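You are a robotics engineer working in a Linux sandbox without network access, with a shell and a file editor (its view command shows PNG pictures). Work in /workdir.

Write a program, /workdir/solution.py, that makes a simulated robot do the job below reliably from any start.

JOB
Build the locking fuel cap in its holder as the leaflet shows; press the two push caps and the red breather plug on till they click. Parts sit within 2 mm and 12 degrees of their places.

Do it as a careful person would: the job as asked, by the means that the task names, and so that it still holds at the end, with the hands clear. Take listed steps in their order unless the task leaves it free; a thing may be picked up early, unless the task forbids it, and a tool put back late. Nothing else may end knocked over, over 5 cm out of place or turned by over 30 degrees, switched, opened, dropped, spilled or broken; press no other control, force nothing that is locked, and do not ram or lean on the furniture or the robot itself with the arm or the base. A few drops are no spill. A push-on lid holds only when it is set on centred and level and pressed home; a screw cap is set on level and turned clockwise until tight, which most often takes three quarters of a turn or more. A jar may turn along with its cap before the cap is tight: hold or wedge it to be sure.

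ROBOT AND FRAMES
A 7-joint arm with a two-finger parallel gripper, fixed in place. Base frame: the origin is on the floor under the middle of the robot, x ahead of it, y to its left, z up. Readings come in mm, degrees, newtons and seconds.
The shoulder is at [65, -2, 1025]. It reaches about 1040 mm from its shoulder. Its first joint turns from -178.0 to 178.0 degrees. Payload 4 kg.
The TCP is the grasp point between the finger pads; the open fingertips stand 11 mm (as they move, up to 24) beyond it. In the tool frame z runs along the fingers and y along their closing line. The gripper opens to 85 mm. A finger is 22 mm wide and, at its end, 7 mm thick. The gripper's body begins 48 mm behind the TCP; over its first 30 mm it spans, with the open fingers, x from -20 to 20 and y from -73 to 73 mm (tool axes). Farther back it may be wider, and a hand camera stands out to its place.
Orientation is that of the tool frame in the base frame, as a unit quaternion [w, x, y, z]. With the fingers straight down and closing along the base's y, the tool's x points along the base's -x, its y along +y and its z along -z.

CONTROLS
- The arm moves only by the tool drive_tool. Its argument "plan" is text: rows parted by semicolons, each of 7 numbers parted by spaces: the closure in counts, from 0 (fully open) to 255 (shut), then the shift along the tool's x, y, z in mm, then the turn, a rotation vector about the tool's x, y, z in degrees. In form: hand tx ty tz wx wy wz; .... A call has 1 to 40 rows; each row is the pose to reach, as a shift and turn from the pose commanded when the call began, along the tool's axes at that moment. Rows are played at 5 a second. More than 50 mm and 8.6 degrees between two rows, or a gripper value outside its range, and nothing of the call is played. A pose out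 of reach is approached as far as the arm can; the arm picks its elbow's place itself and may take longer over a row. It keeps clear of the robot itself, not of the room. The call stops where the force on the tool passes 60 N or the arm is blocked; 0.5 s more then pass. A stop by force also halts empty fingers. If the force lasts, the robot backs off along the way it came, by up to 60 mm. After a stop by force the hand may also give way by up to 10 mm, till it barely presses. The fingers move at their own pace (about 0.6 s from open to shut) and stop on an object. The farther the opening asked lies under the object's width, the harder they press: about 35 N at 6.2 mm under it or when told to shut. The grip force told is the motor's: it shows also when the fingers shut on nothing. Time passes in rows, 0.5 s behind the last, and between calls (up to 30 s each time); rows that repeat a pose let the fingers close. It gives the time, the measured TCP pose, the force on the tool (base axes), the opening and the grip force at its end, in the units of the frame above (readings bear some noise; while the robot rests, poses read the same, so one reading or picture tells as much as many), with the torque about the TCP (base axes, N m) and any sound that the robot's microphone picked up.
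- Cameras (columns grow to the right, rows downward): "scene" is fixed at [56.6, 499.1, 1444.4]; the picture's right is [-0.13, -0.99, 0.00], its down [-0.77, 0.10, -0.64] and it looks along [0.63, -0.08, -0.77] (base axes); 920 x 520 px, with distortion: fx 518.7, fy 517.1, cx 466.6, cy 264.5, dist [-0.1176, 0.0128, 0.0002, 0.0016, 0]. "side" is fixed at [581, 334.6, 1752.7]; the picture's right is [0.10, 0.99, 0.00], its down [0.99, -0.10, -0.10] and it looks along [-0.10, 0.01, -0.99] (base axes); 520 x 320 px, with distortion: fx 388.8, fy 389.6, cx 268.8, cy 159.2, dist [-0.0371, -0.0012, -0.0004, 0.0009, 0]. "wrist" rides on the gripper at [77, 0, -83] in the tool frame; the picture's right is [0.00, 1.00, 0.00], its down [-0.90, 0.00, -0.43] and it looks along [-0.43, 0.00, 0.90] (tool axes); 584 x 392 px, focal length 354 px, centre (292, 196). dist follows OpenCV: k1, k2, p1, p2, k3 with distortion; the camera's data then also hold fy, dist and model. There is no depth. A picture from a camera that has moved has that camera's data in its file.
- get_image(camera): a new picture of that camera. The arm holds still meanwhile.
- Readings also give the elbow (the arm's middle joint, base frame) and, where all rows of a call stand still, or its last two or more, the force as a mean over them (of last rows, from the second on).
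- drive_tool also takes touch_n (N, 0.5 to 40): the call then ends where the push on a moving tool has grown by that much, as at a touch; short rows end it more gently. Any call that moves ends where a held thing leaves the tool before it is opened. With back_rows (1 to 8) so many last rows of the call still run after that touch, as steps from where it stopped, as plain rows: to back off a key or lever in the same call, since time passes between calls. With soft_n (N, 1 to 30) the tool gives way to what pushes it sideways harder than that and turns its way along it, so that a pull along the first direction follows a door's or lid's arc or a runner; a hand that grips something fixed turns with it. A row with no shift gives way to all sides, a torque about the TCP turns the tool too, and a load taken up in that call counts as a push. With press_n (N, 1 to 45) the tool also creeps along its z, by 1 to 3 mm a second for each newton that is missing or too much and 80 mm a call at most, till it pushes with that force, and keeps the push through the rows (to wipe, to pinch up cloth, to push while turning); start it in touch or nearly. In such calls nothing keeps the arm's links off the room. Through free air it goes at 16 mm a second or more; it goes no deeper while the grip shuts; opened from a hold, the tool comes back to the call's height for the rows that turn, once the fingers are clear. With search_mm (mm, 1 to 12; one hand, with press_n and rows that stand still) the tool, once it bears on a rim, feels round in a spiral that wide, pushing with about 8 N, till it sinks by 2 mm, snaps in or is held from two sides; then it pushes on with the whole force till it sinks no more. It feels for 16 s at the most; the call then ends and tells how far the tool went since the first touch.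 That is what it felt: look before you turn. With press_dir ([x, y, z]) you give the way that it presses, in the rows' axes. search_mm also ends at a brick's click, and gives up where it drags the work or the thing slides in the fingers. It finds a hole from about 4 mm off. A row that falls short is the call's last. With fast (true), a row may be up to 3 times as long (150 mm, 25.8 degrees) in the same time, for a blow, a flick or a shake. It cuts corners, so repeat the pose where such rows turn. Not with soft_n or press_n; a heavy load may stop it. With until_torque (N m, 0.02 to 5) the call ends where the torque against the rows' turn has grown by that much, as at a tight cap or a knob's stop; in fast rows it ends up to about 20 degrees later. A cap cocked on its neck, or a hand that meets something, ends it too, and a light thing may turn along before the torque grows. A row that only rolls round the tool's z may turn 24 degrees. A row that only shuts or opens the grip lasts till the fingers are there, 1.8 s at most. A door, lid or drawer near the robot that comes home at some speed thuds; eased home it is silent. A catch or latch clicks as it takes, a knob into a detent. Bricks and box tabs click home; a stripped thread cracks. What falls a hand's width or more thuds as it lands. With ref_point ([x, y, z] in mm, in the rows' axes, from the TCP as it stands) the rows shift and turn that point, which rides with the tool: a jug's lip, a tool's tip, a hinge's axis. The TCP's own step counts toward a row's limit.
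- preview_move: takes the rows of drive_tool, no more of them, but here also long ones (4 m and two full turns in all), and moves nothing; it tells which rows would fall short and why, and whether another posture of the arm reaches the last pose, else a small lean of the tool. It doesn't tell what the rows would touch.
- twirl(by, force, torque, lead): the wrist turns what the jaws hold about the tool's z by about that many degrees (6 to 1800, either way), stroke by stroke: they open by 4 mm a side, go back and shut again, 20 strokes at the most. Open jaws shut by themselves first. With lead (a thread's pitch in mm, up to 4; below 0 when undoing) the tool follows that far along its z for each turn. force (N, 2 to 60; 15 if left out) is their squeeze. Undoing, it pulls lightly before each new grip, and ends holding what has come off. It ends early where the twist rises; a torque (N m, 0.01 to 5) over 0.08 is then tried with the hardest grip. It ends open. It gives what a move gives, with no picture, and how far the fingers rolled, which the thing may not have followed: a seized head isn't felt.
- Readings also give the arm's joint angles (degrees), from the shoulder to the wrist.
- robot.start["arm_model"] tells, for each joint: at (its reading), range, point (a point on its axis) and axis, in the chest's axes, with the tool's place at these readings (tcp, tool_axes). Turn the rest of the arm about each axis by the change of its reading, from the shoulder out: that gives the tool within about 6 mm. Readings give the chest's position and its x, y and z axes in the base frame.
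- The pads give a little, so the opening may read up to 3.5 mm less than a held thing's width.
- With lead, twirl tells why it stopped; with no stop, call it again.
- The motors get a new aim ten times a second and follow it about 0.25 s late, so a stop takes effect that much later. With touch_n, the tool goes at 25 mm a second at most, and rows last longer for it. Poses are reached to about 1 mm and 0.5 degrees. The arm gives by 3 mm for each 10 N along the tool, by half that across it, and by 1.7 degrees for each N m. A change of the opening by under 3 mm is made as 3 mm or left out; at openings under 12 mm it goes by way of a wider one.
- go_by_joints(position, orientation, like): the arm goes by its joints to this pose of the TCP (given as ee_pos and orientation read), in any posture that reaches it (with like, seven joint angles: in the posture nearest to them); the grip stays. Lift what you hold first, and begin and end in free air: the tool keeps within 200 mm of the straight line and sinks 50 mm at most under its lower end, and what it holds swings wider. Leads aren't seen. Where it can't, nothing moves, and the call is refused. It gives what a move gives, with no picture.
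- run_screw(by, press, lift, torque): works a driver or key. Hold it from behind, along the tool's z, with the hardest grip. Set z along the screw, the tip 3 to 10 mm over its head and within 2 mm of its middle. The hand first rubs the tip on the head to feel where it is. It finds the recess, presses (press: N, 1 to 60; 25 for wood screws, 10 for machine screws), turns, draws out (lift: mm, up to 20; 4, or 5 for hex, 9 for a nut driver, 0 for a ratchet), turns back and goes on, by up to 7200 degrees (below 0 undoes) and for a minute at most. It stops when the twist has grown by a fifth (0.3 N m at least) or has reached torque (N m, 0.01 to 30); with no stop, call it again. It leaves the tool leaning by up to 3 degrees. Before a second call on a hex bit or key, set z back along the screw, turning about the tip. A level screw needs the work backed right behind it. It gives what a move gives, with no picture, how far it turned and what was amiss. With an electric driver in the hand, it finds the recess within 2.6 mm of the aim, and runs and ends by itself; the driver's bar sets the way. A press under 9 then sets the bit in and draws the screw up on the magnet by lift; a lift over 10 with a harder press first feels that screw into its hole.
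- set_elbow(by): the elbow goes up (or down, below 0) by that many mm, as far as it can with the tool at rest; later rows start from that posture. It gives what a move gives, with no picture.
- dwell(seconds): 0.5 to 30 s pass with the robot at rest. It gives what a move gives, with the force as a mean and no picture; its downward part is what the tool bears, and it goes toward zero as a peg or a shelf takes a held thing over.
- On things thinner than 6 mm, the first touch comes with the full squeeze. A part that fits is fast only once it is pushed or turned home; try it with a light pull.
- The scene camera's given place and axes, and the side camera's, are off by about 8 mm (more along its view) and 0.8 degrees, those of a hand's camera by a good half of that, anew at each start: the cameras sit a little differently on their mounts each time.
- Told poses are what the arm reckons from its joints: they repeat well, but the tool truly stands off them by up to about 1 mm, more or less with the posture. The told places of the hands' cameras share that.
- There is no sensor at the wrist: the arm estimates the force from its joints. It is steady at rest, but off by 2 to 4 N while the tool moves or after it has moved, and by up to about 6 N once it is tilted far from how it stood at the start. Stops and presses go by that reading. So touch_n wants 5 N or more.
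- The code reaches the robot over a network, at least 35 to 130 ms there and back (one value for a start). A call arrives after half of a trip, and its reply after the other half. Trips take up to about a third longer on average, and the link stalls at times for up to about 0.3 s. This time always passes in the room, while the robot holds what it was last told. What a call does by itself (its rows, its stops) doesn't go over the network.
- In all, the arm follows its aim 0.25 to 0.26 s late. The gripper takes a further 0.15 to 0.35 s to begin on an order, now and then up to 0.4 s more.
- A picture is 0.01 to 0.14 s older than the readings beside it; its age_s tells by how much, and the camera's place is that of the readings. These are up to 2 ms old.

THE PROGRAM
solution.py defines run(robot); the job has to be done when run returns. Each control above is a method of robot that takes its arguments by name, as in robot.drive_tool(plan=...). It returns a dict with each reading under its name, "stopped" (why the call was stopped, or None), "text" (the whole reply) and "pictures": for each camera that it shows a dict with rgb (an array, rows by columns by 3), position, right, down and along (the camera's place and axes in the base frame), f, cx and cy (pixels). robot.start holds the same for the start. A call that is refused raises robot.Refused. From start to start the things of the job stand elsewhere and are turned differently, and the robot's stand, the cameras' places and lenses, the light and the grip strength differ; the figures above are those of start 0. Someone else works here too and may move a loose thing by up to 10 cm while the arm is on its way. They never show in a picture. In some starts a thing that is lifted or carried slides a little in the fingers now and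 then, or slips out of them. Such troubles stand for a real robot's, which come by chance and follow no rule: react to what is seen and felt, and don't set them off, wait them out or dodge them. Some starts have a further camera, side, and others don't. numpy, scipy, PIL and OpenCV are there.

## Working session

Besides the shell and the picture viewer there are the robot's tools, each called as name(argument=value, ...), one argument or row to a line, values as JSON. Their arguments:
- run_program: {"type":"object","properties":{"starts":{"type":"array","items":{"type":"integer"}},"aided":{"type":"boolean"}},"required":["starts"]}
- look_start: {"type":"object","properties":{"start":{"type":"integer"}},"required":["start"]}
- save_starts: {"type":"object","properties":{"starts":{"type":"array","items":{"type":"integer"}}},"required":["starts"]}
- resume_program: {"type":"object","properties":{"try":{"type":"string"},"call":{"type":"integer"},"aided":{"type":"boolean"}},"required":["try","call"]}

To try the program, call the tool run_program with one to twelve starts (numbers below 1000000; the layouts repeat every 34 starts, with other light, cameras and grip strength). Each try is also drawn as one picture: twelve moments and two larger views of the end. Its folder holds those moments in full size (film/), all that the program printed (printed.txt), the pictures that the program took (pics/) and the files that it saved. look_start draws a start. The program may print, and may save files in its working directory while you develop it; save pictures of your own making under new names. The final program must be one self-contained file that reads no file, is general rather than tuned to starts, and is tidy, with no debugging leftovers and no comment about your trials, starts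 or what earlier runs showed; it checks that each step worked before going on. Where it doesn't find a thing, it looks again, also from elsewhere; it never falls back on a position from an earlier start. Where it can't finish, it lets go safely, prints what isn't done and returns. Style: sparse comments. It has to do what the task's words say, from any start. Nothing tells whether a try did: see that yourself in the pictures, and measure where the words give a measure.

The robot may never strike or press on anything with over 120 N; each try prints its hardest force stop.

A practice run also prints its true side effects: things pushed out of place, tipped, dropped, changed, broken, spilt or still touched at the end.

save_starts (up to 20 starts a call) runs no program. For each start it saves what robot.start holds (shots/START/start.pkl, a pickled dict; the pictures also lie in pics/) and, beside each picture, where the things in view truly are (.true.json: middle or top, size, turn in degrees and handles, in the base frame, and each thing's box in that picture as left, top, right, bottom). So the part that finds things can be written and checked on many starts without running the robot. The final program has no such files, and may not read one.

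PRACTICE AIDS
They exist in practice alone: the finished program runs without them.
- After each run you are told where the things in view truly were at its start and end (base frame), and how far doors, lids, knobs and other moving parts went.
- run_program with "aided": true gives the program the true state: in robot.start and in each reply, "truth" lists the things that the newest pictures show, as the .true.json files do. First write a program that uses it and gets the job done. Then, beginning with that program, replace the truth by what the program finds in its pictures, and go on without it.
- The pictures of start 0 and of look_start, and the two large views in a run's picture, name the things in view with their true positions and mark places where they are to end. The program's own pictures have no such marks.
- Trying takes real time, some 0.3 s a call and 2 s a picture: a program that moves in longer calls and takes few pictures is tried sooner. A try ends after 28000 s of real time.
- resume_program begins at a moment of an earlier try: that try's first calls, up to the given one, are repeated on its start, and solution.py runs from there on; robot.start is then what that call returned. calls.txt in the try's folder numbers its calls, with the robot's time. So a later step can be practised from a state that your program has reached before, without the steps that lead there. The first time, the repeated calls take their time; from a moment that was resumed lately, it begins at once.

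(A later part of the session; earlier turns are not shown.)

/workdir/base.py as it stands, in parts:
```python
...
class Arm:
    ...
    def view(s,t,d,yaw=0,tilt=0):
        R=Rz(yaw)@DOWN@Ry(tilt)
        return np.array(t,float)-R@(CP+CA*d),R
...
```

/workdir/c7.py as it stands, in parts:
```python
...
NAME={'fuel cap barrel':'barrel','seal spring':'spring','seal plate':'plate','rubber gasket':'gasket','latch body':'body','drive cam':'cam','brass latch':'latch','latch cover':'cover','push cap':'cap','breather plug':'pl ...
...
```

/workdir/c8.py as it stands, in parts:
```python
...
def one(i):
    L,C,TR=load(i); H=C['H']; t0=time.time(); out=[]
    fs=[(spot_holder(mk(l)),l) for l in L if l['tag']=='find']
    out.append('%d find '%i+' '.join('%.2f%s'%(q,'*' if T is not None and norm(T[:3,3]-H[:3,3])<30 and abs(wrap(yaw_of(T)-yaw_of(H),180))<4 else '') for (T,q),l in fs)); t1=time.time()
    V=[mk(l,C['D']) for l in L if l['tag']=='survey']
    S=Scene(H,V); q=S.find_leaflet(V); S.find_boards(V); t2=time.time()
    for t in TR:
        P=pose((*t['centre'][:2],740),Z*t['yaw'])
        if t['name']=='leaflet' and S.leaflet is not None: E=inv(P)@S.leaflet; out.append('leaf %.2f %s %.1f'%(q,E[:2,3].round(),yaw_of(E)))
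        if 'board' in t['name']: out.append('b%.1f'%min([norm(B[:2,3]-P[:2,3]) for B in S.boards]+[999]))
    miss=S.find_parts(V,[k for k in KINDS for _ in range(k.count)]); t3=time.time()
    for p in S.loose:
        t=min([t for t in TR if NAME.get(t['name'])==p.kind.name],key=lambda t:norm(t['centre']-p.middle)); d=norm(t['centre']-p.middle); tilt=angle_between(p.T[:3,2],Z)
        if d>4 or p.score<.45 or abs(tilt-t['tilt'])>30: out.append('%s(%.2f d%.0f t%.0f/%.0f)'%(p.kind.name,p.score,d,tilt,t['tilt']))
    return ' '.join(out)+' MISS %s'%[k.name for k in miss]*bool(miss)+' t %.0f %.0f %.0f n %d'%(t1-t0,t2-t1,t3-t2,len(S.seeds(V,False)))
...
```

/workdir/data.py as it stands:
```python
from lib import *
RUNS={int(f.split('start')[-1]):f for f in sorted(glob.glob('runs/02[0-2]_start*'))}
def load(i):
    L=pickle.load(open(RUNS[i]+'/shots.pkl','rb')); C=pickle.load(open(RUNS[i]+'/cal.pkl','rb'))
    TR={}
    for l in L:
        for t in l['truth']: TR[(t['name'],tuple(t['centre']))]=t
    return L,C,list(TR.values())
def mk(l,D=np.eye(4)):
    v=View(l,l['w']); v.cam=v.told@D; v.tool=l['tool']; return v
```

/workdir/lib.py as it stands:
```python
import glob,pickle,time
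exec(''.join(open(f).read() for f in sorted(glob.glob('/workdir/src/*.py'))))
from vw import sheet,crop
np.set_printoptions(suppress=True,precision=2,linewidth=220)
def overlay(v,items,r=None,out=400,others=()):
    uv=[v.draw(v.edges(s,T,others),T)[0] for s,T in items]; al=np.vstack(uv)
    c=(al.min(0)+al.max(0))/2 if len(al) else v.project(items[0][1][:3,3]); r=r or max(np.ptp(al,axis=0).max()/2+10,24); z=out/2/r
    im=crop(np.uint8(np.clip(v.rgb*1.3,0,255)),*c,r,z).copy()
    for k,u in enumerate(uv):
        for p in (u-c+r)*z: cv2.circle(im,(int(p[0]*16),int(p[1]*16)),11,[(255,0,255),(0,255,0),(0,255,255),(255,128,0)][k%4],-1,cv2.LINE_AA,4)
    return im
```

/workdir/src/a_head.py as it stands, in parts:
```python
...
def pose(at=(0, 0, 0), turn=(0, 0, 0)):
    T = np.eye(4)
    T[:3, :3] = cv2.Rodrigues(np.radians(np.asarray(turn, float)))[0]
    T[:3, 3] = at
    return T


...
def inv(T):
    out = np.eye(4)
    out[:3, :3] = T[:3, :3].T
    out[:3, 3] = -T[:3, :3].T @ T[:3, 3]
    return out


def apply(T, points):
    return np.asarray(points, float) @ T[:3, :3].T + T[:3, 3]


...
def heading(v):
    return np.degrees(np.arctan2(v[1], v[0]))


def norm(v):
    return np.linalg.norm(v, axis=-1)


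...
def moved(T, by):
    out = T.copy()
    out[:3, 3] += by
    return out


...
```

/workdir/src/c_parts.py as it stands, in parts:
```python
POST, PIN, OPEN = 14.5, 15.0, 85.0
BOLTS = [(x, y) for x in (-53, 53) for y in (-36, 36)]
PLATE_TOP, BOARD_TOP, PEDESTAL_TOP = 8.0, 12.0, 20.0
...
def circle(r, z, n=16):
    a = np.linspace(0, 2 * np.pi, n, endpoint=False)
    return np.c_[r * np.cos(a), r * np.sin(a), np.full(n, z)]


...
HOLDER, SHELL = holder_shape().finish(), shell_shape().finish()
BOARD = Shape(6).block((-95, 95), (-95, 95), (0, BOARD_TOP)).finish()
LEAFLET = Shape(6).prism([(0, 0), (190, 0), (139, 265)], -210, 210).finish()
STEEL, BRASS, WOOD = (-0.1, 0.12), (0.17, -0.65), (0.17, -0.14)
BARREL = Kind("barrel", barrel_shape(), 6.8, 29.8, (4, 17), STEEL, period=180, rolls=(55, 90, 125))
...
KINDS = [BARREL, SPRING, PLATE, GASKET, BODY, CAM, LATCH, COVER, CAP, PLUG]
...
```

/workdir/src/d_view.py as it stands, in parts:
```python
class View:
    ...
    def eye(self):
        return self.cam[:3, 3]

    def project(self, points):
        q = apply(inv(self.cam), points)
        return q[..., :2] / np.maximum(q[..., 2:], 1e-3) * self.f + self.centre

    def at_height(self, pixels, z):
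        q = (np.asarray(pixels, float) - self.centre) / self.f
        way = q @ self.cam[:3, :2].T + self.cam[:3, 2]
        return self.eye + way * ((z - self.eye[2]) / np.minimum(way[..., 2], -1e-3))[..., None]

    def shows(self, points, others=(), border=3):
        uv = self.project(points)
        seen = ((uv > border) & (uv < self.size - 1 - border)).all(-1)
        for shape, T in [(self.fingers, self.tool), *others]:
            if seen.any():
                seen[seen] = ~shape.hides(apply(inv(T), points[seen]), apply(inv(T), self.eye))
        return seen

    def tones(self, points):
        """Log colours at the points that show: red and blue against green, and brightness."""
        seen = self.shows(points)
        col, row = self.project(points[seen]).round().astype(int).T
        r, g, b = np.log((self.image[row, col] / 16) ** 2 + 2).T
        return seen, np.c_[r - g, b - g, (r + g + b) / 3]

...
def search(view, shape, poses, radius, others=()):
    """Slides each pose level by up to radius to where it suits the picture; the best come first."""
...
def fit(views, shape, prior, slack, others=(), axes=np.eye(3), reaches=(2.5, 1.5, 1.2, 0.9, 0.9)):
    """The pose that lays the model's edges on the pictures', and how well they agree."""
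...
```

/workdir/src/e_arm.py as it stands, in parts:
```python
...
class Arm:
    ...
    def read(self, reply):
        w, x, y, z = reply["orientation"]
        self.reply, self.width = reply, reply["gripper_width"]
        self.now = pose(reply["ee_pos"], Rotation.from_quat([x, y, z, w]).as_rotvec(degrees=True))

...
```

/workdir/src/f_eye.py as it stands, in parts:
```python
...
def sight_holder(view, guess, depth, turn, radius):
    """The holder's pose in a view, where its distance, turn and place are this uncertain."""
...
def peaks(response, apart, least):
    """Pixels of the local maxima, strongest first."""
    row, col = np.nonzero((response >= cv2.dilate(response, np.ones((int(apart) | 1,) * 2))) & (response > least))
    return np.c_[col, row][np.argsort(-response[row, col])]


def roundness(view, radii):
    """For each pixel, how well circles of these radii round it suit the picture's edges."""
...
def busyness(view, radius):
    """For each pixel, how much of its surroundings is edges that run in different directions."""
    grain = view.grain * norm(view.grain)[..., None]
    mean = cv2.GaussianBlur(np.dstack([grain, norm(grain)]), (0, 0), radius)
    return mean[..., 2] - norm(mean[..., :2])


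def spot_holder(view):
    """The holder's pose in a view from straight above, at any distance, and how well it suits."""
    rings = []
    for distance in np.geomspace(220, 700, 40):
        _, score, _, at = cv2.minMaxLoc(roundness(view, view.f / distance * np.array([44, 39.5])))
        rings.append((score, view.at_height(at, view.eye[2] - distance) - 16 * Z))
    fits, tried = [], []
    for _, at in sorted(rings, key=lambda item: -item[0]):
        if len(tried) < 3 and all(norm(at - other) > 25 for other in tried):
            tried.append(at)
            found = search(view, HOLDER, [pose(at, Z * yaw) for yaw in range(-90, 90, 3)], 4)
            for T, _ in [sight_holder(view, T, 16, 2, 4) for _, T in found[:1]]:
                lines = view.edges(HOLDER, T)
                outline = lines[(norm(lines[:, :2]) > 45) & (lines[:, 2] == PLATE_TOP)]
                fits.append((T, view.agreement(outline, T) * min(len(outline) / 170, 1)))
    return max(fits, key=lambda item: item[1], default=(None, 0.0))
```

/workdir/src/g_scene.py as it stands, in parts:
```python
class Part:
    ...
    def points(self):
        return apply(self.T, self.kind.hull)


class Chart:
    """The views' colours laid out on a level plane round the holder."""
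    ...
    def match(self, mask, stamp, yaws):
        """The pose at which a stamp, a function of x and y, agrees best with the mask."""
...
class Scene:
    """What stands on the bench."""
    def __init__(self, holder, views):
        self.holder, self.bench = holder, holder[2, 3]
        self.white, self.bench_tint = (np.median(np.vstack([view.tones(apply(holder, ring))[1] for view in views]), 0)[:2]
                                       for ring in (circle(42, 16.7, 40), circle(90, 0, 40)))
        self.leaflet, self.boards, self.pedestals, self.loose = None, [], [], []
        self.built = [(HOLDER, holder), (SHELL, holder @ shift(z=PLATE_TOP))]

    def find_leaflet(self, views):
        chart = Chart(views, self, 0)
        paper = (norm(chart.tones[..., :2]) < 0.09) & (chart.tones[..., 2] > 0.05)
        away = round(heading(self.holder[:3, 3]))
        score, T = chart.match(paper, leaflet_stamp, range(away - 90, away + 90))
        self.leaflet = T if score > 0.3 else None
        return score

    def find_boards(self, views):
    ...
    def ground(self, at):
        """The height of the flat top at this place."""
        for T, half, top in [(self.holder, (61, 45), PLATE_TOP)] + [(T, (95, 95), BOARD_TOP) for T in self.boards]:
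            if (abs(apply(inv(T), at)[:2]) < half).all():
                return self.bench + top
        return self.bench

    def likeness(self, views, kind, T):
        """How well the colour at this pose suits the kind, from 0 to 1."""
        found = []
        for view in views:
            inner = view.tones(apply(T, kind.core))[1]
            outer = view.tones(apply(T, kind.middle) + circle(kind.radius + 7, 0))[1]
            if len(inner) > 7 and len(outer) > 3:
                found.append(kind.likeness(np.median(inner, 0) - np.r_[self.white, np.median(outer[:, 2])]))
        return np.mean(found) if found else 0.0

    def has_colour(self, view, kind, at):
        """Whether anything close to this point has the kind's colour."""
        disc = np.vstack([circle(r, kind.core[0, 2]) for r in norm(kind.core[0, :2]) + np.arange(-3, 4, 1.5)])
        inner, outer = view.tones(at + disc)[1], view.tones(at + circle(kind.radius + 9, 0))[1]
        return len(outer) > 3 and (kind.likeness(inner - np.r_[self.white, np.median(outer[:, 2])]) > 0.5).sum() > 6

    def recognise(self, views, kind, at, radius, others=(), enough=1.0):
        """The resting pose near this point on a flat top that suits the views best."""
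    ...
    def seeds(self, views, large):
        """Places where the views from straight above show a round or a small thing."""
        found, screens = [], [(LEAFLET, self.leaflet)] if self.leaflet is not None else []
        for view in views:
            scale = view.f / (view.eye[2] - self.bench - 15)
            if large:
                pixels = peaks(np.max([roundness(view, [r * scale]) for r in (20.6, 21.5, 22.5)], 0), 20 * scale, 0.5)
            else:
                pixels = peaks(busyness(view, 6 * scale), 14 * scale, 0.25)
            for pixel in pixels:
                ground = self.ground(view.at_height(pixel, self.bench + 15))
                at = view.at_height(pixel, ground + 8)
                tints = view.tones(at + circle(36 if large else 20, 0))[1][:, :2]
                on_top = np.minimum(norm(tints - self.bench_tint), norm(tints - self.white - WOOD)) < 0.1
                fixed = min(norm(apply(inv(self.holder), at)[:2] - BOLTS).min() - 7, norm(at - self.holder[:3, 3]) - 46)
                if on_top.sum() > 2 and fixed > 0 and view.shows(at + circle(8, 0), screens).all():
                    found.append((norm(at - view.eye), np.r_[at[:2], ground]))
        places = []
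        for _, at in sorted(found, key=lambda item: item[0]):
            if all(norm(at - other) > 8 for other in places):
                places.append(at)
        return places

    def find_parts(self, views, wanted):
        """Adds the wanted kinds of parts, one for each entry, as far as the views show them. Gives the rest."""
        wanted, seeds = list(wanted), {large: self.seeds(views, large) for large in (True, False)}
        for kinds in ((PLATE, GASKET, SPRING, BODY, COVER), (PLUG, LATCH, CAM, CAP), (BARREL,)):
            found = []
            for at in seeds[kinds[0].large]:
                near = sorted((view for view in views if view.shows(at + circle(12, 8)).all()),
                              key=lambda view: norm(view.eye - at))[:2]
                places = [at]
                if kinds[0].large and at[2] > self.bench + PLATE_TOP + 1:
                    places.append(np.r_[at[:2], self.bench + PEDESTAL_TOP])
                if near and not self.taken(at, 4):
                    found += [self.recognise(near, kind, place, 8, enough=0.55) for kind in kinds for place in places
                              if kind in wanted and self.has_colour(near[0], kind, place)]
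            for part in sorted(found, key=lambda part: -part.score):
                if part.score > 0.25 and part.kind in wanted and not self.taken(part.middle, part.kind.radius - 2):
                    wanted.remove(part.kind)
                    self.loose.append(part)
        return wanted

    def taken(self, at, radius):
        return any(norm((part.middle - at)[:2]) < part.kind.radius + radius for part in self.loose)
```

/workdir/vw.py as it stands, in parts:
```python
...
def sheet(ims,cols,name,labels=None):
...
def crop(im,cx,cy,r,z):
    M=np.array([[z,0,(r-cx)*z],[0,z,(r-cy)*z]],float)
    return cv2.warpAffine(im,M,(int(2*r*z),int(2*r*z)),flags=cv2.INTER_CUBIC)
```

View /workdir/pics/a.png

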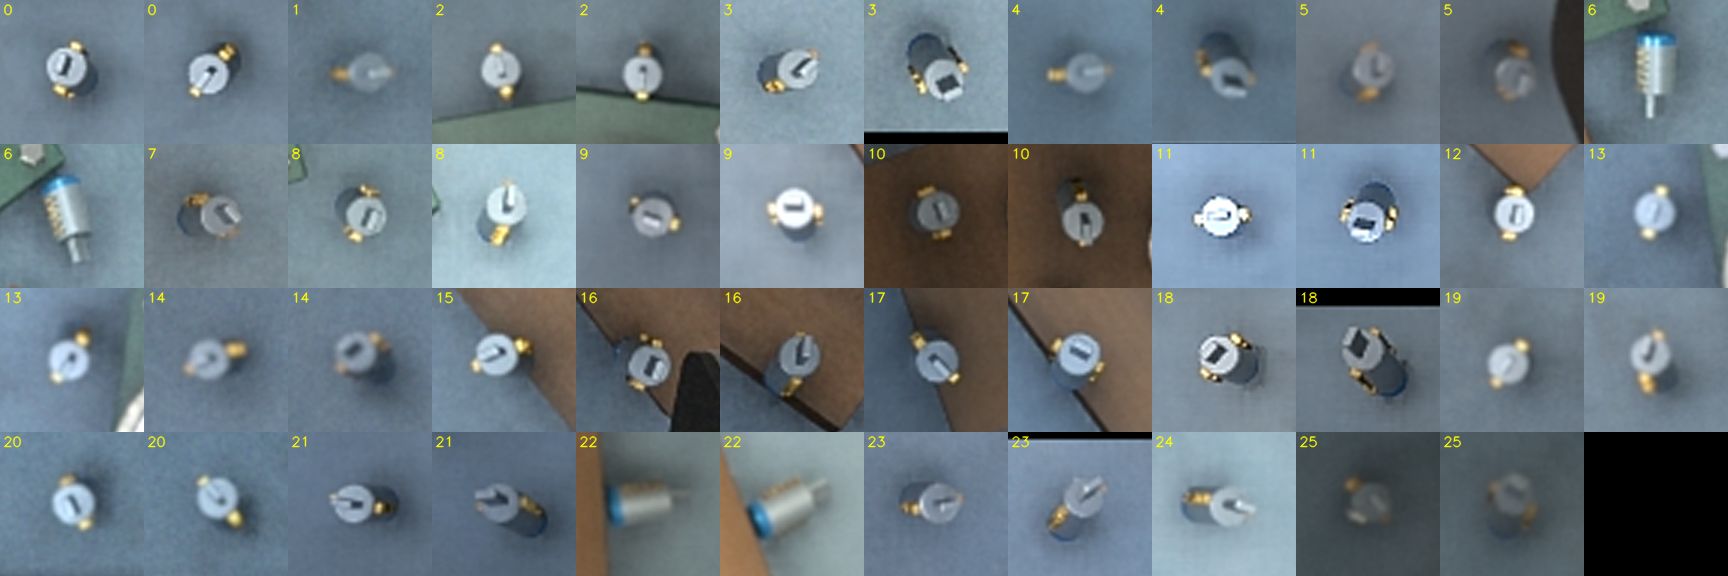

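```bash
cd /workdir && python - <<'E'
s=open('src/f_eye.py').read()
a=s.index("def spot_holder")
s=s[:a]+'''def spot_holder(view):
    """The holder's pose in a view from straight above, at any distance: a pale ring on a green plate."""
    rings = []
    for distance in np.geomspace(220, 700, 40):
        response = roundness(view, view.f / distance * np.array([44, 39.5]))
        for pixel in peaks(response, 30, 0.25)[:4]:
            at = view.at_height(pixel, view.eye[2] - distance)
            ring, plate = view.tones(at + circle(42, 0, 32))[1], view.tones(at + circle(49, -8, 32))[1]
            if len(ring) > 24 and len(plate) > 24:
                contrast = plate - np.median(ring, 0)
                green = (norm(contrast[:, :2] - GREEN) < 0.12) & (contrast[:, 2] < -0.2)
                rings.append((response[pixel[1], pixel[0]] * green.mean(), at - 16 * Z))
    fits = []
    for score, at in sorted(rings, key=lambda item: -item[0])[:3]:
        if score > 0.1:
            found = search(view, HOLDER, [pose(at, Z * yaw) for yaw in range(-90, 90, 3)], 4)
            fits += [sight_holder(view, T, 16, 2, 4) for _, T in found[:1]]
    return max(fits, key=lambda item: item[1], default=(None, 0.0))
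'''
open('src/f_eye.py','w').write(s)
s=open('src/c_parts.py').read()
s=s.replace("STEEL, BRASS, WOOD = (-0.1, 0.12), (0.17, -0.65), (0.17, -0.14)","STEEL, BRASS, WOOD, GREEN = (-0.08, 0.1), (0.17, -0.65), (0.17, -0.14), (-0.21, 0.0)\nWAFERS = np.array([(x, 0, z) for x in (-8, 8) for z in range(6, 19, 2)])")
open('src/c_parts.py','w').write(s)
s=open('src/g_scene.py').read()
s=s.replace('''    def likeness(self, views''','''    def levels(self, at, kind):
        """The heights at which a part might rest at about this place."""
        if kind.large and any(norm(abs(apply(inv(T), at)[:2]) - 50) < 14 for T in self.boards):
            return [self.bench + PEDESTAL_TOP]
        return sorted({self.ground(at + step) for step in circle(11, 0, 8)})

    def likeness(self, views''')
s=s.replace('''                found.append(kind.likeness(np.median(inner, 0) - np.r_[self.white, np.median(outer[:, 2])]))
''','''                found.append(kind.likeness(np.median(inner, 0) - np.r_[self.white, np.median(outer[:, 2])]))
                if kind is BARREL:
                    wafers = view.tones(apply(T, WAFERS))[1][:, :2] - self.white
                    found[-1] *= np.interp(max(wafers @ (-0.8, -1), default=0), (0, 0.08), (0.5, 1))
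''')
s=s.replace('''                places = [at]
                if kinds[0].large and at[2] > self.bench + PLATE_TOP + 1:
                    places.append(np.r_[at[:2], self.bench + PEDESTAL_TOP])
                if near and not self.taken(at, 4):
                    found += [self.recognise(near, kind, place, 8, enough=0.55) for kind in kinds for place in places
                              if kind in wanted and self.has_colour(near[0], kind, place)]
''','''                for z in self.levels(at, kinds[0]) if near and not self.taken(at, 4) else ():
                    place = near[0].at_height(near[0].project(at), z + 8) - 8 * Z
                    found += [self.recognise(near, kind, place, 8, enough=0.55) for kind in kinds
                              if kind in wanted and self.has_colour(near[0], kind, place)]
''')
s=s.replace("found.append((norm(at - view.eye), np.r_[at[:2], ground]))","found.append((norm(at - view.eye), at))")
s=s.replace("view.shows(at + circle(12, 8)).all()","view.shows(at + circle(12, 0)).all()")
s=s.replace('''        disc = np.vstack([circle(r, kind.core[0, 2]) for r in norm(kind.core[0, :2]) + np.arange(-3, 4, 1.5)])
''','''        if kind is BARREL:
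            tints = view.tones(at + np.vstack([circle(r, 8, 3 * r) for r in range(2, 18, 2)]))[1][:, :2] - self.white
            return (tints @ (-0.8, -1) > 0.02).any()
        disc = np.vstack([circle(r, kind.core[0, 2]) for r in norm(kind.core[0, :2]) + np.arange(-3, 4, 1.5)])
''')
open('src/g_scene.py','w').write(s)
E
OMP_NUM_THREADS=1 python c8.py | sed 's/leaf [^]]*] [0-9.]*//; s/ b[0-2]\.[0-9]//g'
```

```text
0 find 0.00 0.87*  t 3 3 15 n 46
1 find 0.76*  barrel(0.29 d170 t0/0) t 2 2 15 n 40
2 find 0.87*  barrel(0.44 d1 t0/0) t 2 3 25 n 60
3 find 0.00 0.83*  t 4 3 17 n 34
4 find 0.86* 0.82*  barrel(0.42 d1 t0/0) t 4 3 19 n 44
5 find 0.83*  barrel(0.34 d1 t0/0) t 2 3 16 n 52
6 find 0.00 0.79*  barrel(0.32 d2 t90/90) t 3 3 20 n 42
7 find 0.87*  plug(0.76 d1 t0/90) barrel(0.41 d1 t0/0) t 2 3 12 n 31
8 find 0.87*  plug(0.85 d1 t0/180) barrel(0.40 d1 t0/0) t 2 2 18 n 44
9 find 0.89*  t 2 2 15 n 45
10 find 0.85*  latch(0.73 d4 t0/0) t 2 2 16 n 38
11 find 0.87*  t 2 2 14 n 57
12 find 0.00 0.87*  t 3 3 16 n 49
13 find 0.00 0.82*  plug(0.82 d1 t0/180) barrel(0.45 d2 t0/0) t 3 3 16 n 43
14 find 0.80*  spring(0.39 d4 t0/0) barrel(0.34 d1 t0/0) t 2 2 10 n 28
15 find 0.80*  latch(0.68 d4 t0/0) latch(0.68 d4 t0/0) barrel(0.42 d2 t0/0) t 2 2 13 n 40
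16 find 0.00 0.82*  cap(0.43 d3 t0/89) barrel(0.42 d1 t0/0) t 3 2 17 n 38
17 find 0.00 0.87*  cap(0.66 d2 t0/180) barrel(0.33 d2 t0/0) t 3 2 16 n 47
18 find 0.00 0.89*  t 3 2 14 n 42
19 find 0.82*  barrel(0.45 d1 t0/0) t 2 3 15 n 48
20 find 0.00 0.79*  latch(0.59 d4 t0/0) t 3 2 10 n 28
21 find 0.89*  barrel(0.34 d1 t0/0) t 2 3 14 n 44
22 find 0.86*  body(0.60 d4 t0/13) plug(0.88 d0 t0/180) MISS ['barrel'] t 2 2 17 n 54
23 find 0.83*  barrel(0.45 d2 t0/0) t 2 2 15 n 47
24 find 0.00 0.91*  barrel(0.36 d1 t0/0) t 3 2 15 n 45
25 find 0.00 0.88*  barrel(0.37 d1 t0/0) t 3 2 18 n 46
```

```bash
cd /workdir && cat > c11.py <<'E'
from data import *
from c7 import NAME
import sys
from multiprocessing import Pool
cv2.setNumThreads(1)
def one(i):
    L,C,TR=load(i); H=C['H']
    V=[mk(l,C['D']) for l in L if l['tag']=='survey']
    S=Scene(H,V); S.find_leaflet(V); S.find_boards(V)
    K={k.name:k for k in KINDS}
    S.loose=[Part(K[NAME[t['name']]],pose(t['centre'])) for t in TR if t['name'] in NAME and 'barrel' not in t['name']]
    c=np.array([t for t in TR if 'barrel' in t['name']][0]['centre']); out=[]
    for at in S.seeds(V,False):
        near=sorted((v for v in V if v.shows(at+circle(12,0)).all()),key=lambda v:norm(v.eye-at))[:2]
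        if not near or S.taken(at,4): continue
        v=near[0]; uv=v.project(at).astype(int)
        t=v.tones(at+np.vstack([circle(r,0,6*r) for r in range(1,17)]))[1]; t[:,:2]-=S.white; t[:,2]-=np.median(t[:,2])
        brass=np.sort(-t[:,1]-np.maximum(t[:,0],0))[-4]
        out.append((norm((at-c)[:2])<17,brass,busyness(v,6)[uv[1],uv[0]],crop(v.rgb,*uv,24,2)))
    return i,out
if __name__=='__main__':
    ims=[];lab=[]
    with Pool(2) as p:
        for i,out in p.imap(one,sorted(RUNS)):
            T=[o for o in out if o[0]]; F=sorted([o for o in out if not o[0]],key=lambda o:-o[1])
            print(i,'true',[(round(float(o[1]),2),round(float(o[2]),2)) for o in T],'false',len(F),[(round(float(o[1]),2),round(float(o[2]),2)) for o in F[:3]])
            if i in(1,2,22): ims+=[o[3] for o in T+F[:17]]; lab+=['%d %.2f'%(i,o[1]) for o in T+F[:17]]
    sheet(ims,14,'a',lab)
E
OMP_NUM_THREADS=1 python c11.py
```

```text
0 true [(0.16, 0.59), (0.26, 0.61)] false 34 [(0.42, 0.13), (0.11, 0.26), (0.05, 0.31)]
1 true [(0.13, 0.31)] false 28 [(0.17, 0.42), (0.12, 0.27), (0.08, 0.27)]
2 true [(0.19, 0.65)] false 48 [(0.58, 0.27), (0.58, 0.22), (0.38, 0.14)]
3 true [(0.31, 0.42)] false 22 [(0.15, 0.27), (0.13, 0.22), (0.13, 0.24)]
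4 true [(0.17, 0.42), (0.17, 0.26)] false 32 [(0.44, 0.27), (0.13, 0.39), (0.11, 0.26)]
5 true [(0.12, 0.56)] false 37 [(0.51, 0.26), (0.43, 0.15), (0.09, 0.24)]
6 true [(0.02, 0.58), (0.02, 0.2), (0.02, 0.28)] false 27 [(0.18, 0.31), (0.11, 0.42), (0.1, 0.28)]
7 true [(0.16, 0.48)] false 20 [(0.13, 0.29), (0.11, 0.26), (0.07, 0.08)]
8 true [(0.09, 0.53)] false 32 [(0.41, 0.17), (0.17, 0.26), (0.15, 0.24)]
9 true [(0.13, 0.53), (0.13, 0.49)] false 30 [(0.55, 0.25), (0.54, 0.3), (0.51, 0.25)]
10 true [(0.25, 0.49), (0.25, 0.49)] false 25 [(0.15, 0.25), (0.11, 0.3), (0.08, 0.34)]
11 true [(0.14, 0.59)] false 41 [(0.54, 0.29), (0.49, 0.18), (0.3, 0.25)]
12 true [(0.24, 0.6)] false 37 [(0.59, 0.3), (0.42, 0.19), (0.09, 0.25)]
13 true [(0.12, 0.4), (0.11, 0.38)] false 31 [(0.11, 0.26), (0.11, 0.31), (0.09, 0.28)]
14 true [(0.24, 0.47)] false 18 [(0.12, 0.34), (0.07, 0.1), (0.04, 0.39)]
15 true [(0.34, 0.66)] false 28 [(0.11, 0.39), (0.11, 0.24), (0.08, 0.35)]
16 true [(0.29, 0.6), (0.29, 0.57)] false 27 [(0.13, 0.26), (0.11, 0.43), (0.08, 0.29)]
17 true [(0.24, 0.53)] false 34 [(0.55, 0.27), (0.2, 0.5), (0.09, 0.3)]
18 true [(0.33, 0.68), (0.2, 0.45)] false 27 [(0.65, 0.29), (0.38, 0.2), (0.09, 0.39)]
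19 true [(0.15, 0.5), (0.15, 0.42)] false 35 [(0.16, 0.49), (0.09, 0.25), (0.09, 0.25)]
20 true [(0.1, 0.49), (0.09, 0.43)] false 15 [(0.14, 0.32), (0.13, 0.4), (0.03, 0.31)]
21 true [(0.27, 0.58), (0.28, 0.57)] false 31 [(0.53, 0.26), (0.38, 0.17), (0.17, 0.5)]
22 true [(0.01, 0.58), (-0.01, 0.42)] false 36 [(0.51, 0.16), (0.06, 0.46), (0.05, 0.45)]
23 true [(0.2, 0.44)] false 34 [(0.13, 0.24), (0.11, 0.29), (0.1, 0.18)]
24 true [(0.21, 0.5)] false 28 [(0.53, 0.24), (0.37, 0.18), (0.35, 0.24)]
25 true [(0.1, 0.5), (0.1, 0.4)] false 30 [(0.5, 0.13), (0.14, 0.38), (0.12, 0.25)]
```

View /workdir/pics/a.png

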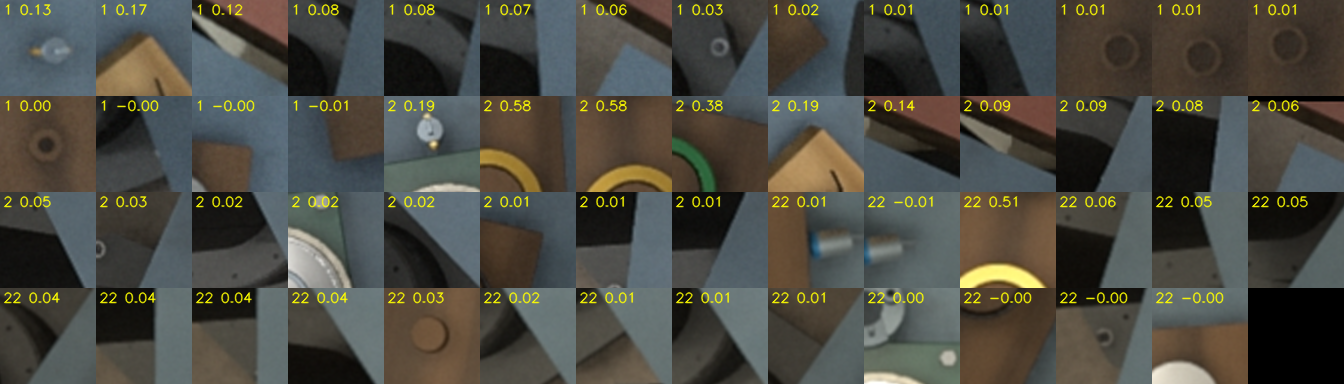

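```bash
cd /workdir && python - <<'E'
s=open('src/c_parts.py').read()
s=s.replace("\nWAFERS = np.array([(x, 0, z) for x in (-8, 8) for z in range(6, 19, 2)])","")
s=s.replace("BOLTS = [(x, y) for x in (-53, 53) for y in (-36, 36)]","CORNERS = np.array([(-1, -1), (1, -1), (1, 1), (-1, 1)])\nBOLTS = CORNERS * (53, 36)")
open('src/c_parts.py','w').write(s)
s=open('src/g_scene.py').read()
s=s.replace('''                if kind is BARREL:
                    wafers = view.tones(apply(T, WAFERS))[1][:, :2] - self.white
                    found[-1] *= np.interp(max(wafers @ (-0.8, -1), default=0), (0, 0.08), (0.5, 1))
''','')
s=s.replace('''        if kind is BARREL:
            tints = view.tones(at + np.vstack([circle(r, 8, 3 * r) for r in range(2, 18, 2)]))[1][:, :2] - self.white
            return (tints @ (-0.8, -1) > 0.02).any()
''','')
a=s.index("    def find_leaflet"); b=s.index("    def levels")
s=s[:a]+'''    def find_furniture(self, views):
        """The bench's outline, the leaflet and the boards."""
        chart = Chart(views, self, 0)
        tint, light = chart.tones[..., :2], chart.tones[..., 2]
        bare = (norm(tint + self.white - self.bench_tint) < 0.07) & (abs(light) < 0.4)
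        bare = cv2.morphologyEx(bare.astype(np.uint8), cv2.MORPH_OPEN, np.ones((9, 9))) > 0
        self.outline = cv2.convexHull(chart.points[bare][:, :2].astype(np.float32))
        away = round(heading(self.holder[:3, 3]))
        score, T = chart.match((norm(tint) < 0.09) & (light > 0.05), leaflet_stamp, range(away - 90, away + 90))
        self.leaflet = T if score > 0.3 else None
        chart = Chart(views, self, BOARD_TOP)
        wood, self.flats = norm(chart.tones[..., :2] - WOOD) < 0.13, self.flats[:1]
        for _ in range(2):
            score, T = chart.match(wood, board_stamp, np.arange(0, 90, 1.5))
            if score > 0.4:
                T, _ = fit(views, BOARD, moved(T, -BOARD_TOP * Z), (2, 2, 0.01, 0.01, 0.01, 1))
                self.flats.append((T, (95, 95), BOARD_TOP))
                wood &= abs(apply(inv(T), chart.points)[..., :2]).max(-1) > 100

    def inside(self, at):
        """How far this place lies from the bench's edge."""
        return cv2.pointPolygonTest(self.outline, (float(at[0]), float(at[1])), True)

    def ground(self, at):
        """The height of the flat top at this place."""
        return self.bench + max([top * (abs(apply(inv(T), at)[:2]) < half).all() for T, half, top in self.flats])

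'''+s[b:]
s=s.replace("self.leaflet, self.boards, self.pedestals, self.loose = None, [], [], []","self.leaflet, self.outline, self.pedestals, self.loose = None, None, [], []\n        self.flats = [(holder, (61, 45), PLATE_TOP)]")
s=s.replace("for T in self.boards):","for T, _, _ in self.flats[1:]):")
a=s.index("        found, screens ="); b=s.index("        places = []")
s=s[:a]+'''        found, screens = [], [(LEAFLET, self.leaflet)] if self.leaflet is not None else []
        known = np.vstack([apply(T, np.c_[CORNERS * half - 3 * CORNERS, np.full(4, top)]) for T, half, top in self.flats]
                          + [apply(self.holder, np.c_[BOLTS, np.full(4, PLATE_TOP)])])
        for view in views:
            scale = view.f / (view.eye[2] - self.bench - 15)
            if large:
                pixels = peaks(np.max([roundness(view, [r * scale]) for r in (20.6, 21.5, 22.5)], 0), 20 * scale, 0.5)
            else:
                pixels = peaks(busyness(view, 6 * scale), 14 * scale, 0.27)
            for pixel in pixels:
                at = view.at_height(pixel, self.ground(view.at_height(pixel, self.bench + 15)) + 8)
                plain = norm(view.project(known) - pixel).min() > 7 * scale and norm(at - self.holder[:3, 3]) > 48
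                if plain and self.inside(at) > 12 and view.shows(at + circle(8, 0), screens).all():
                    found.append((norm(at - view.eye), at))
'''+s[b:]
s=s.replace("part.score > 0.25 and","part.score > 0.2 and")
open('src/g_scene.py','w').write(s)
s=open('c8.py').read()
s=s.replace("fs=[(spot_holder(mk(l)),l) for l in L if l['tag']=='find']","fs=[]").replace("q=S.find_leaflet(V); S.find_boards(V)","S.find_furniture(V); q=0").replace("for B in S.boards","for B,_,_ in S.flats")
open('c8.py','w').write(s)
E
OMP_NUM_THREADS=1 python c8.py | sed 's/leaf [^]]*] [0-9.]*//; s/ b[0-2]\.[0-9]//g'
```

```text
0 find   t 0 2 5 n 23
1 find   barrel(0.35 d1 t0/0) t 0 2 2 n 18
2 find   barrel(0.44 d1 t0/0) t 0 2 6 n 27
3 find   t 0 2 2 n 16
4 find   barrel(0.42 d1 t0/0) t 0 2 4 n 24
5 find   barrel(0.34 d1 t0/0) t 0 2 6 n 26
6 find   barrel(0.39 d2 t90/90) t 0 2 4 n 20
7 find   plug(0.76 d1 t0/90) barrel(0.43 d1 t0/0) t 0 2 2 n 15
8 find   plug(0.85 d1 t0/180) barrel(0.40 d1 t0/0) t 0 2 3 n 22
9 find   t 0 2 6 n 30
10 find   latch(0.73 d4 t0/0) t 0 2 3 n 17
11 find   t 0 3 5 n 29
12 find   barrel(0.22 d172 t0/0) t 0 2 5 n 25
13 find   plug(0.82 d1 t0/180) barrel(0.45 d2 t0/0) t 0 2 4 n 20
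14 find   spring(0.39 d4 t0/0) barrel(0.37 d1 t0/0) t 0 2 3 n 16
15 find   latch(0.68 d4 t0/0) latch(0.68 d4 t0/0) barrel(0.42 d2 t0/0) t 0 2 3 n 17
16 find   cap(0.43 d3 t0/89) barrel(0.42 d1 t0/0) t 0 2 4 n 16
17 find   cap(0.66 d2 t0/180) barrel(0.34 d2 t0/0) t 0 2 4 n 24
18 find   t 0 2 6 n 28
19 find   barrel(0.45 d1 t0/0) t 0 2 6 n 24
20 find   latch(0.59 d4 t0/0) t 0 2 4 n 16
21 find   barrel(0.43 d1 t0/0) t 0 2 7 n 26
22 find   body(0.60 d4 t0/13) plug(0.88 d0 t0/180) barrel(0.29 d5 t90/90) t 0 2 6 n 30
23 find   barrel(0.45 d2 t0/0) t 0 3 4 n 22
24 find   t 0 3 5 n 30
25 find   barrel(0.39 d1 t0/0) t 0 2 4 n 22
```

```bash
cd /workdir && grep -h -A12 "== gasket" runs/018_start0/printed.txt runs/017_start0/printed.txt | cut -c1-230 | head -40; grep -h "seated\|held2\|  reg" runs/010_start0/printed.txt runs/018_start0/printed.txt | cut -c1-110; grep -h "press " runs/018_start0/printed.txt | cut -c1-250
```

```text
  held2 [ 0.    0.24 -0.  ] 0.4121734026628045
  reg [ 0.12  0.06 -0.09] 0.8098849754349368 miss [ -0.04   0.78 -24.44] -0.37086614664912076
  seated [-0.16 -0.56  6.26] [ 0.47  0.22 -3.48] 0.550931246206811 [([557.0, 360.0, 768.0], [753.0, 783.0], 0)
  held2 [ 0.11 -0.09  0.  ] 0.48271355975031743
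  reg [-0.16 -0.13 -0.21] 0.6815333449136701 miss [  0.37   0.54 -16.35] 0.22333682552473988
  seated [0.35 0.68 3.02] [ 0.67  0.69 -0.  ] 0.8632704931897375 [([558.0, 360.0, 756.0], [753.0, 759.0], 0)]
  held2 [ 0.06  0.07 -0.  ] 0.7725891872117862
  reg [-0.24 -0.26 -0.13] 0.6822908950224142 miss [-0.1  -0.02 -9.88] 0.27990108868229413
  seated [-0.3   0.51 11.05] [-0.08  0.2   0.  ] 0.9540264243320736 [([558.0, 360.0, 760.0], [759.0, 761.0], 0
  held2 [ 0.03  0.04 -0.  ] 0.618290913078891
  reg [-0.21  0.07 -0.16] 0.7392458321469313 miss [ -0.11   0.03 -12.21] 0.33934204305711546
  seated [ 0.4   0.14 26.42] [-0.39 -1.02 -1.21] 0.8141983425212291 [([558.0, 359.0, 779.0], [774.0, 784.0], 0
  held2 [ 0.12 -0.06  0.  ] 0.8157369491489317
  reg [-0.2  -0.08 -0.19] 0.7545174554633557 miss [  1.18  -0.76 -11.64] 0.8196035767560659
  seated [14.48  0.02 25.86] [-0.42 -0.24 -1.32] 0.8127748615394633 [([679.0, 125.0, 757.0], [752.0, 762.0], 0
  held2 [-0.03  0.02 -0.  ] 0.8156495793309787
  reg [ 0.11 -0.2  -0.13] 0.7880246055844539 miss [ -0.38   0.66 -11.1 ] -0.26179946307260593
  seated [-14.46  -0.46  26.18] [ 0.65  0.5  -1.01] 0.8199049742979347 [([545.0, 371.0, 779.0], [774.0, 784.0]
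  held2 [ 0.   -0.02 -0.  ] 0.8024229101063143
  reg [-0.02  0.15 -0.12] 0.7761663349077211 miss [  0.37   1.29 -15.06] 0.5869278825007029
  seated [-0.17  0.19 36.84] [-0.37 -0.13  0.21] 0.9208246214356655 [([557.0, 360.0, 786.0], [785.0, 787.0], 0
  held2 [ 0.09 -0.05  0.  ] 0.5376219387836815
  reg [-0.01 -0.15  0.04] 0.7554878393995426 miss [ -0.74   0.05 -11.26] 0.162206698922148
  seated [ 0.02 14.3  40.92] [-0.53  0.27  0.  ] 0.8126558096639138 [([567.0, 369.0, 793.0], [789.0, 798.0], 0
  held2 [ 0.15 -0.03 -0.  ] 0.4894260708275581
  reg [ 0.15  0.53 -0.32] 0.8011482124767175 miss [ -0.34  -0.82 -11.22] 0.013538210777682025
  seated [ -0.01 -14.67  39.9 ] [-0.04 -0.34 -0.  ] 0.8106653653943545 [([567.0, 370.0, 793.0], [789.0, 798.0]
  held2 [ 0.02 -0.    0.  ] 0.5920358967278261
  reg [-0.16  0.11 -0.07] 0.774920583927943 miss [ 0.06 -0.31 -6.01] -0.21883000204266523
  seated [ 0.29 -0.36 36.41] [-0.54 -0.16 -0.  ] 0.9085712110745292 [([558.0, 359.0, 790.0], [784.0, 796.0], 0
   press 15 2.2 tip 18.0 err [0. 0. 0.] z 787.4 F [-4.3, -0.7, 14.9] w 48.1 3.5 []
   press 25 2.2 tip 17.8 err [0. 0. 0.] z 787.1 F [-6.6, -3.0, 25.2] w 48.8 7.9 []
   press 40 2.2 tip 17.8 err [0. 0. 0.] z 786.9 F [-11.5, -6.2, 39.7] w 49.9 15.0 []
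```

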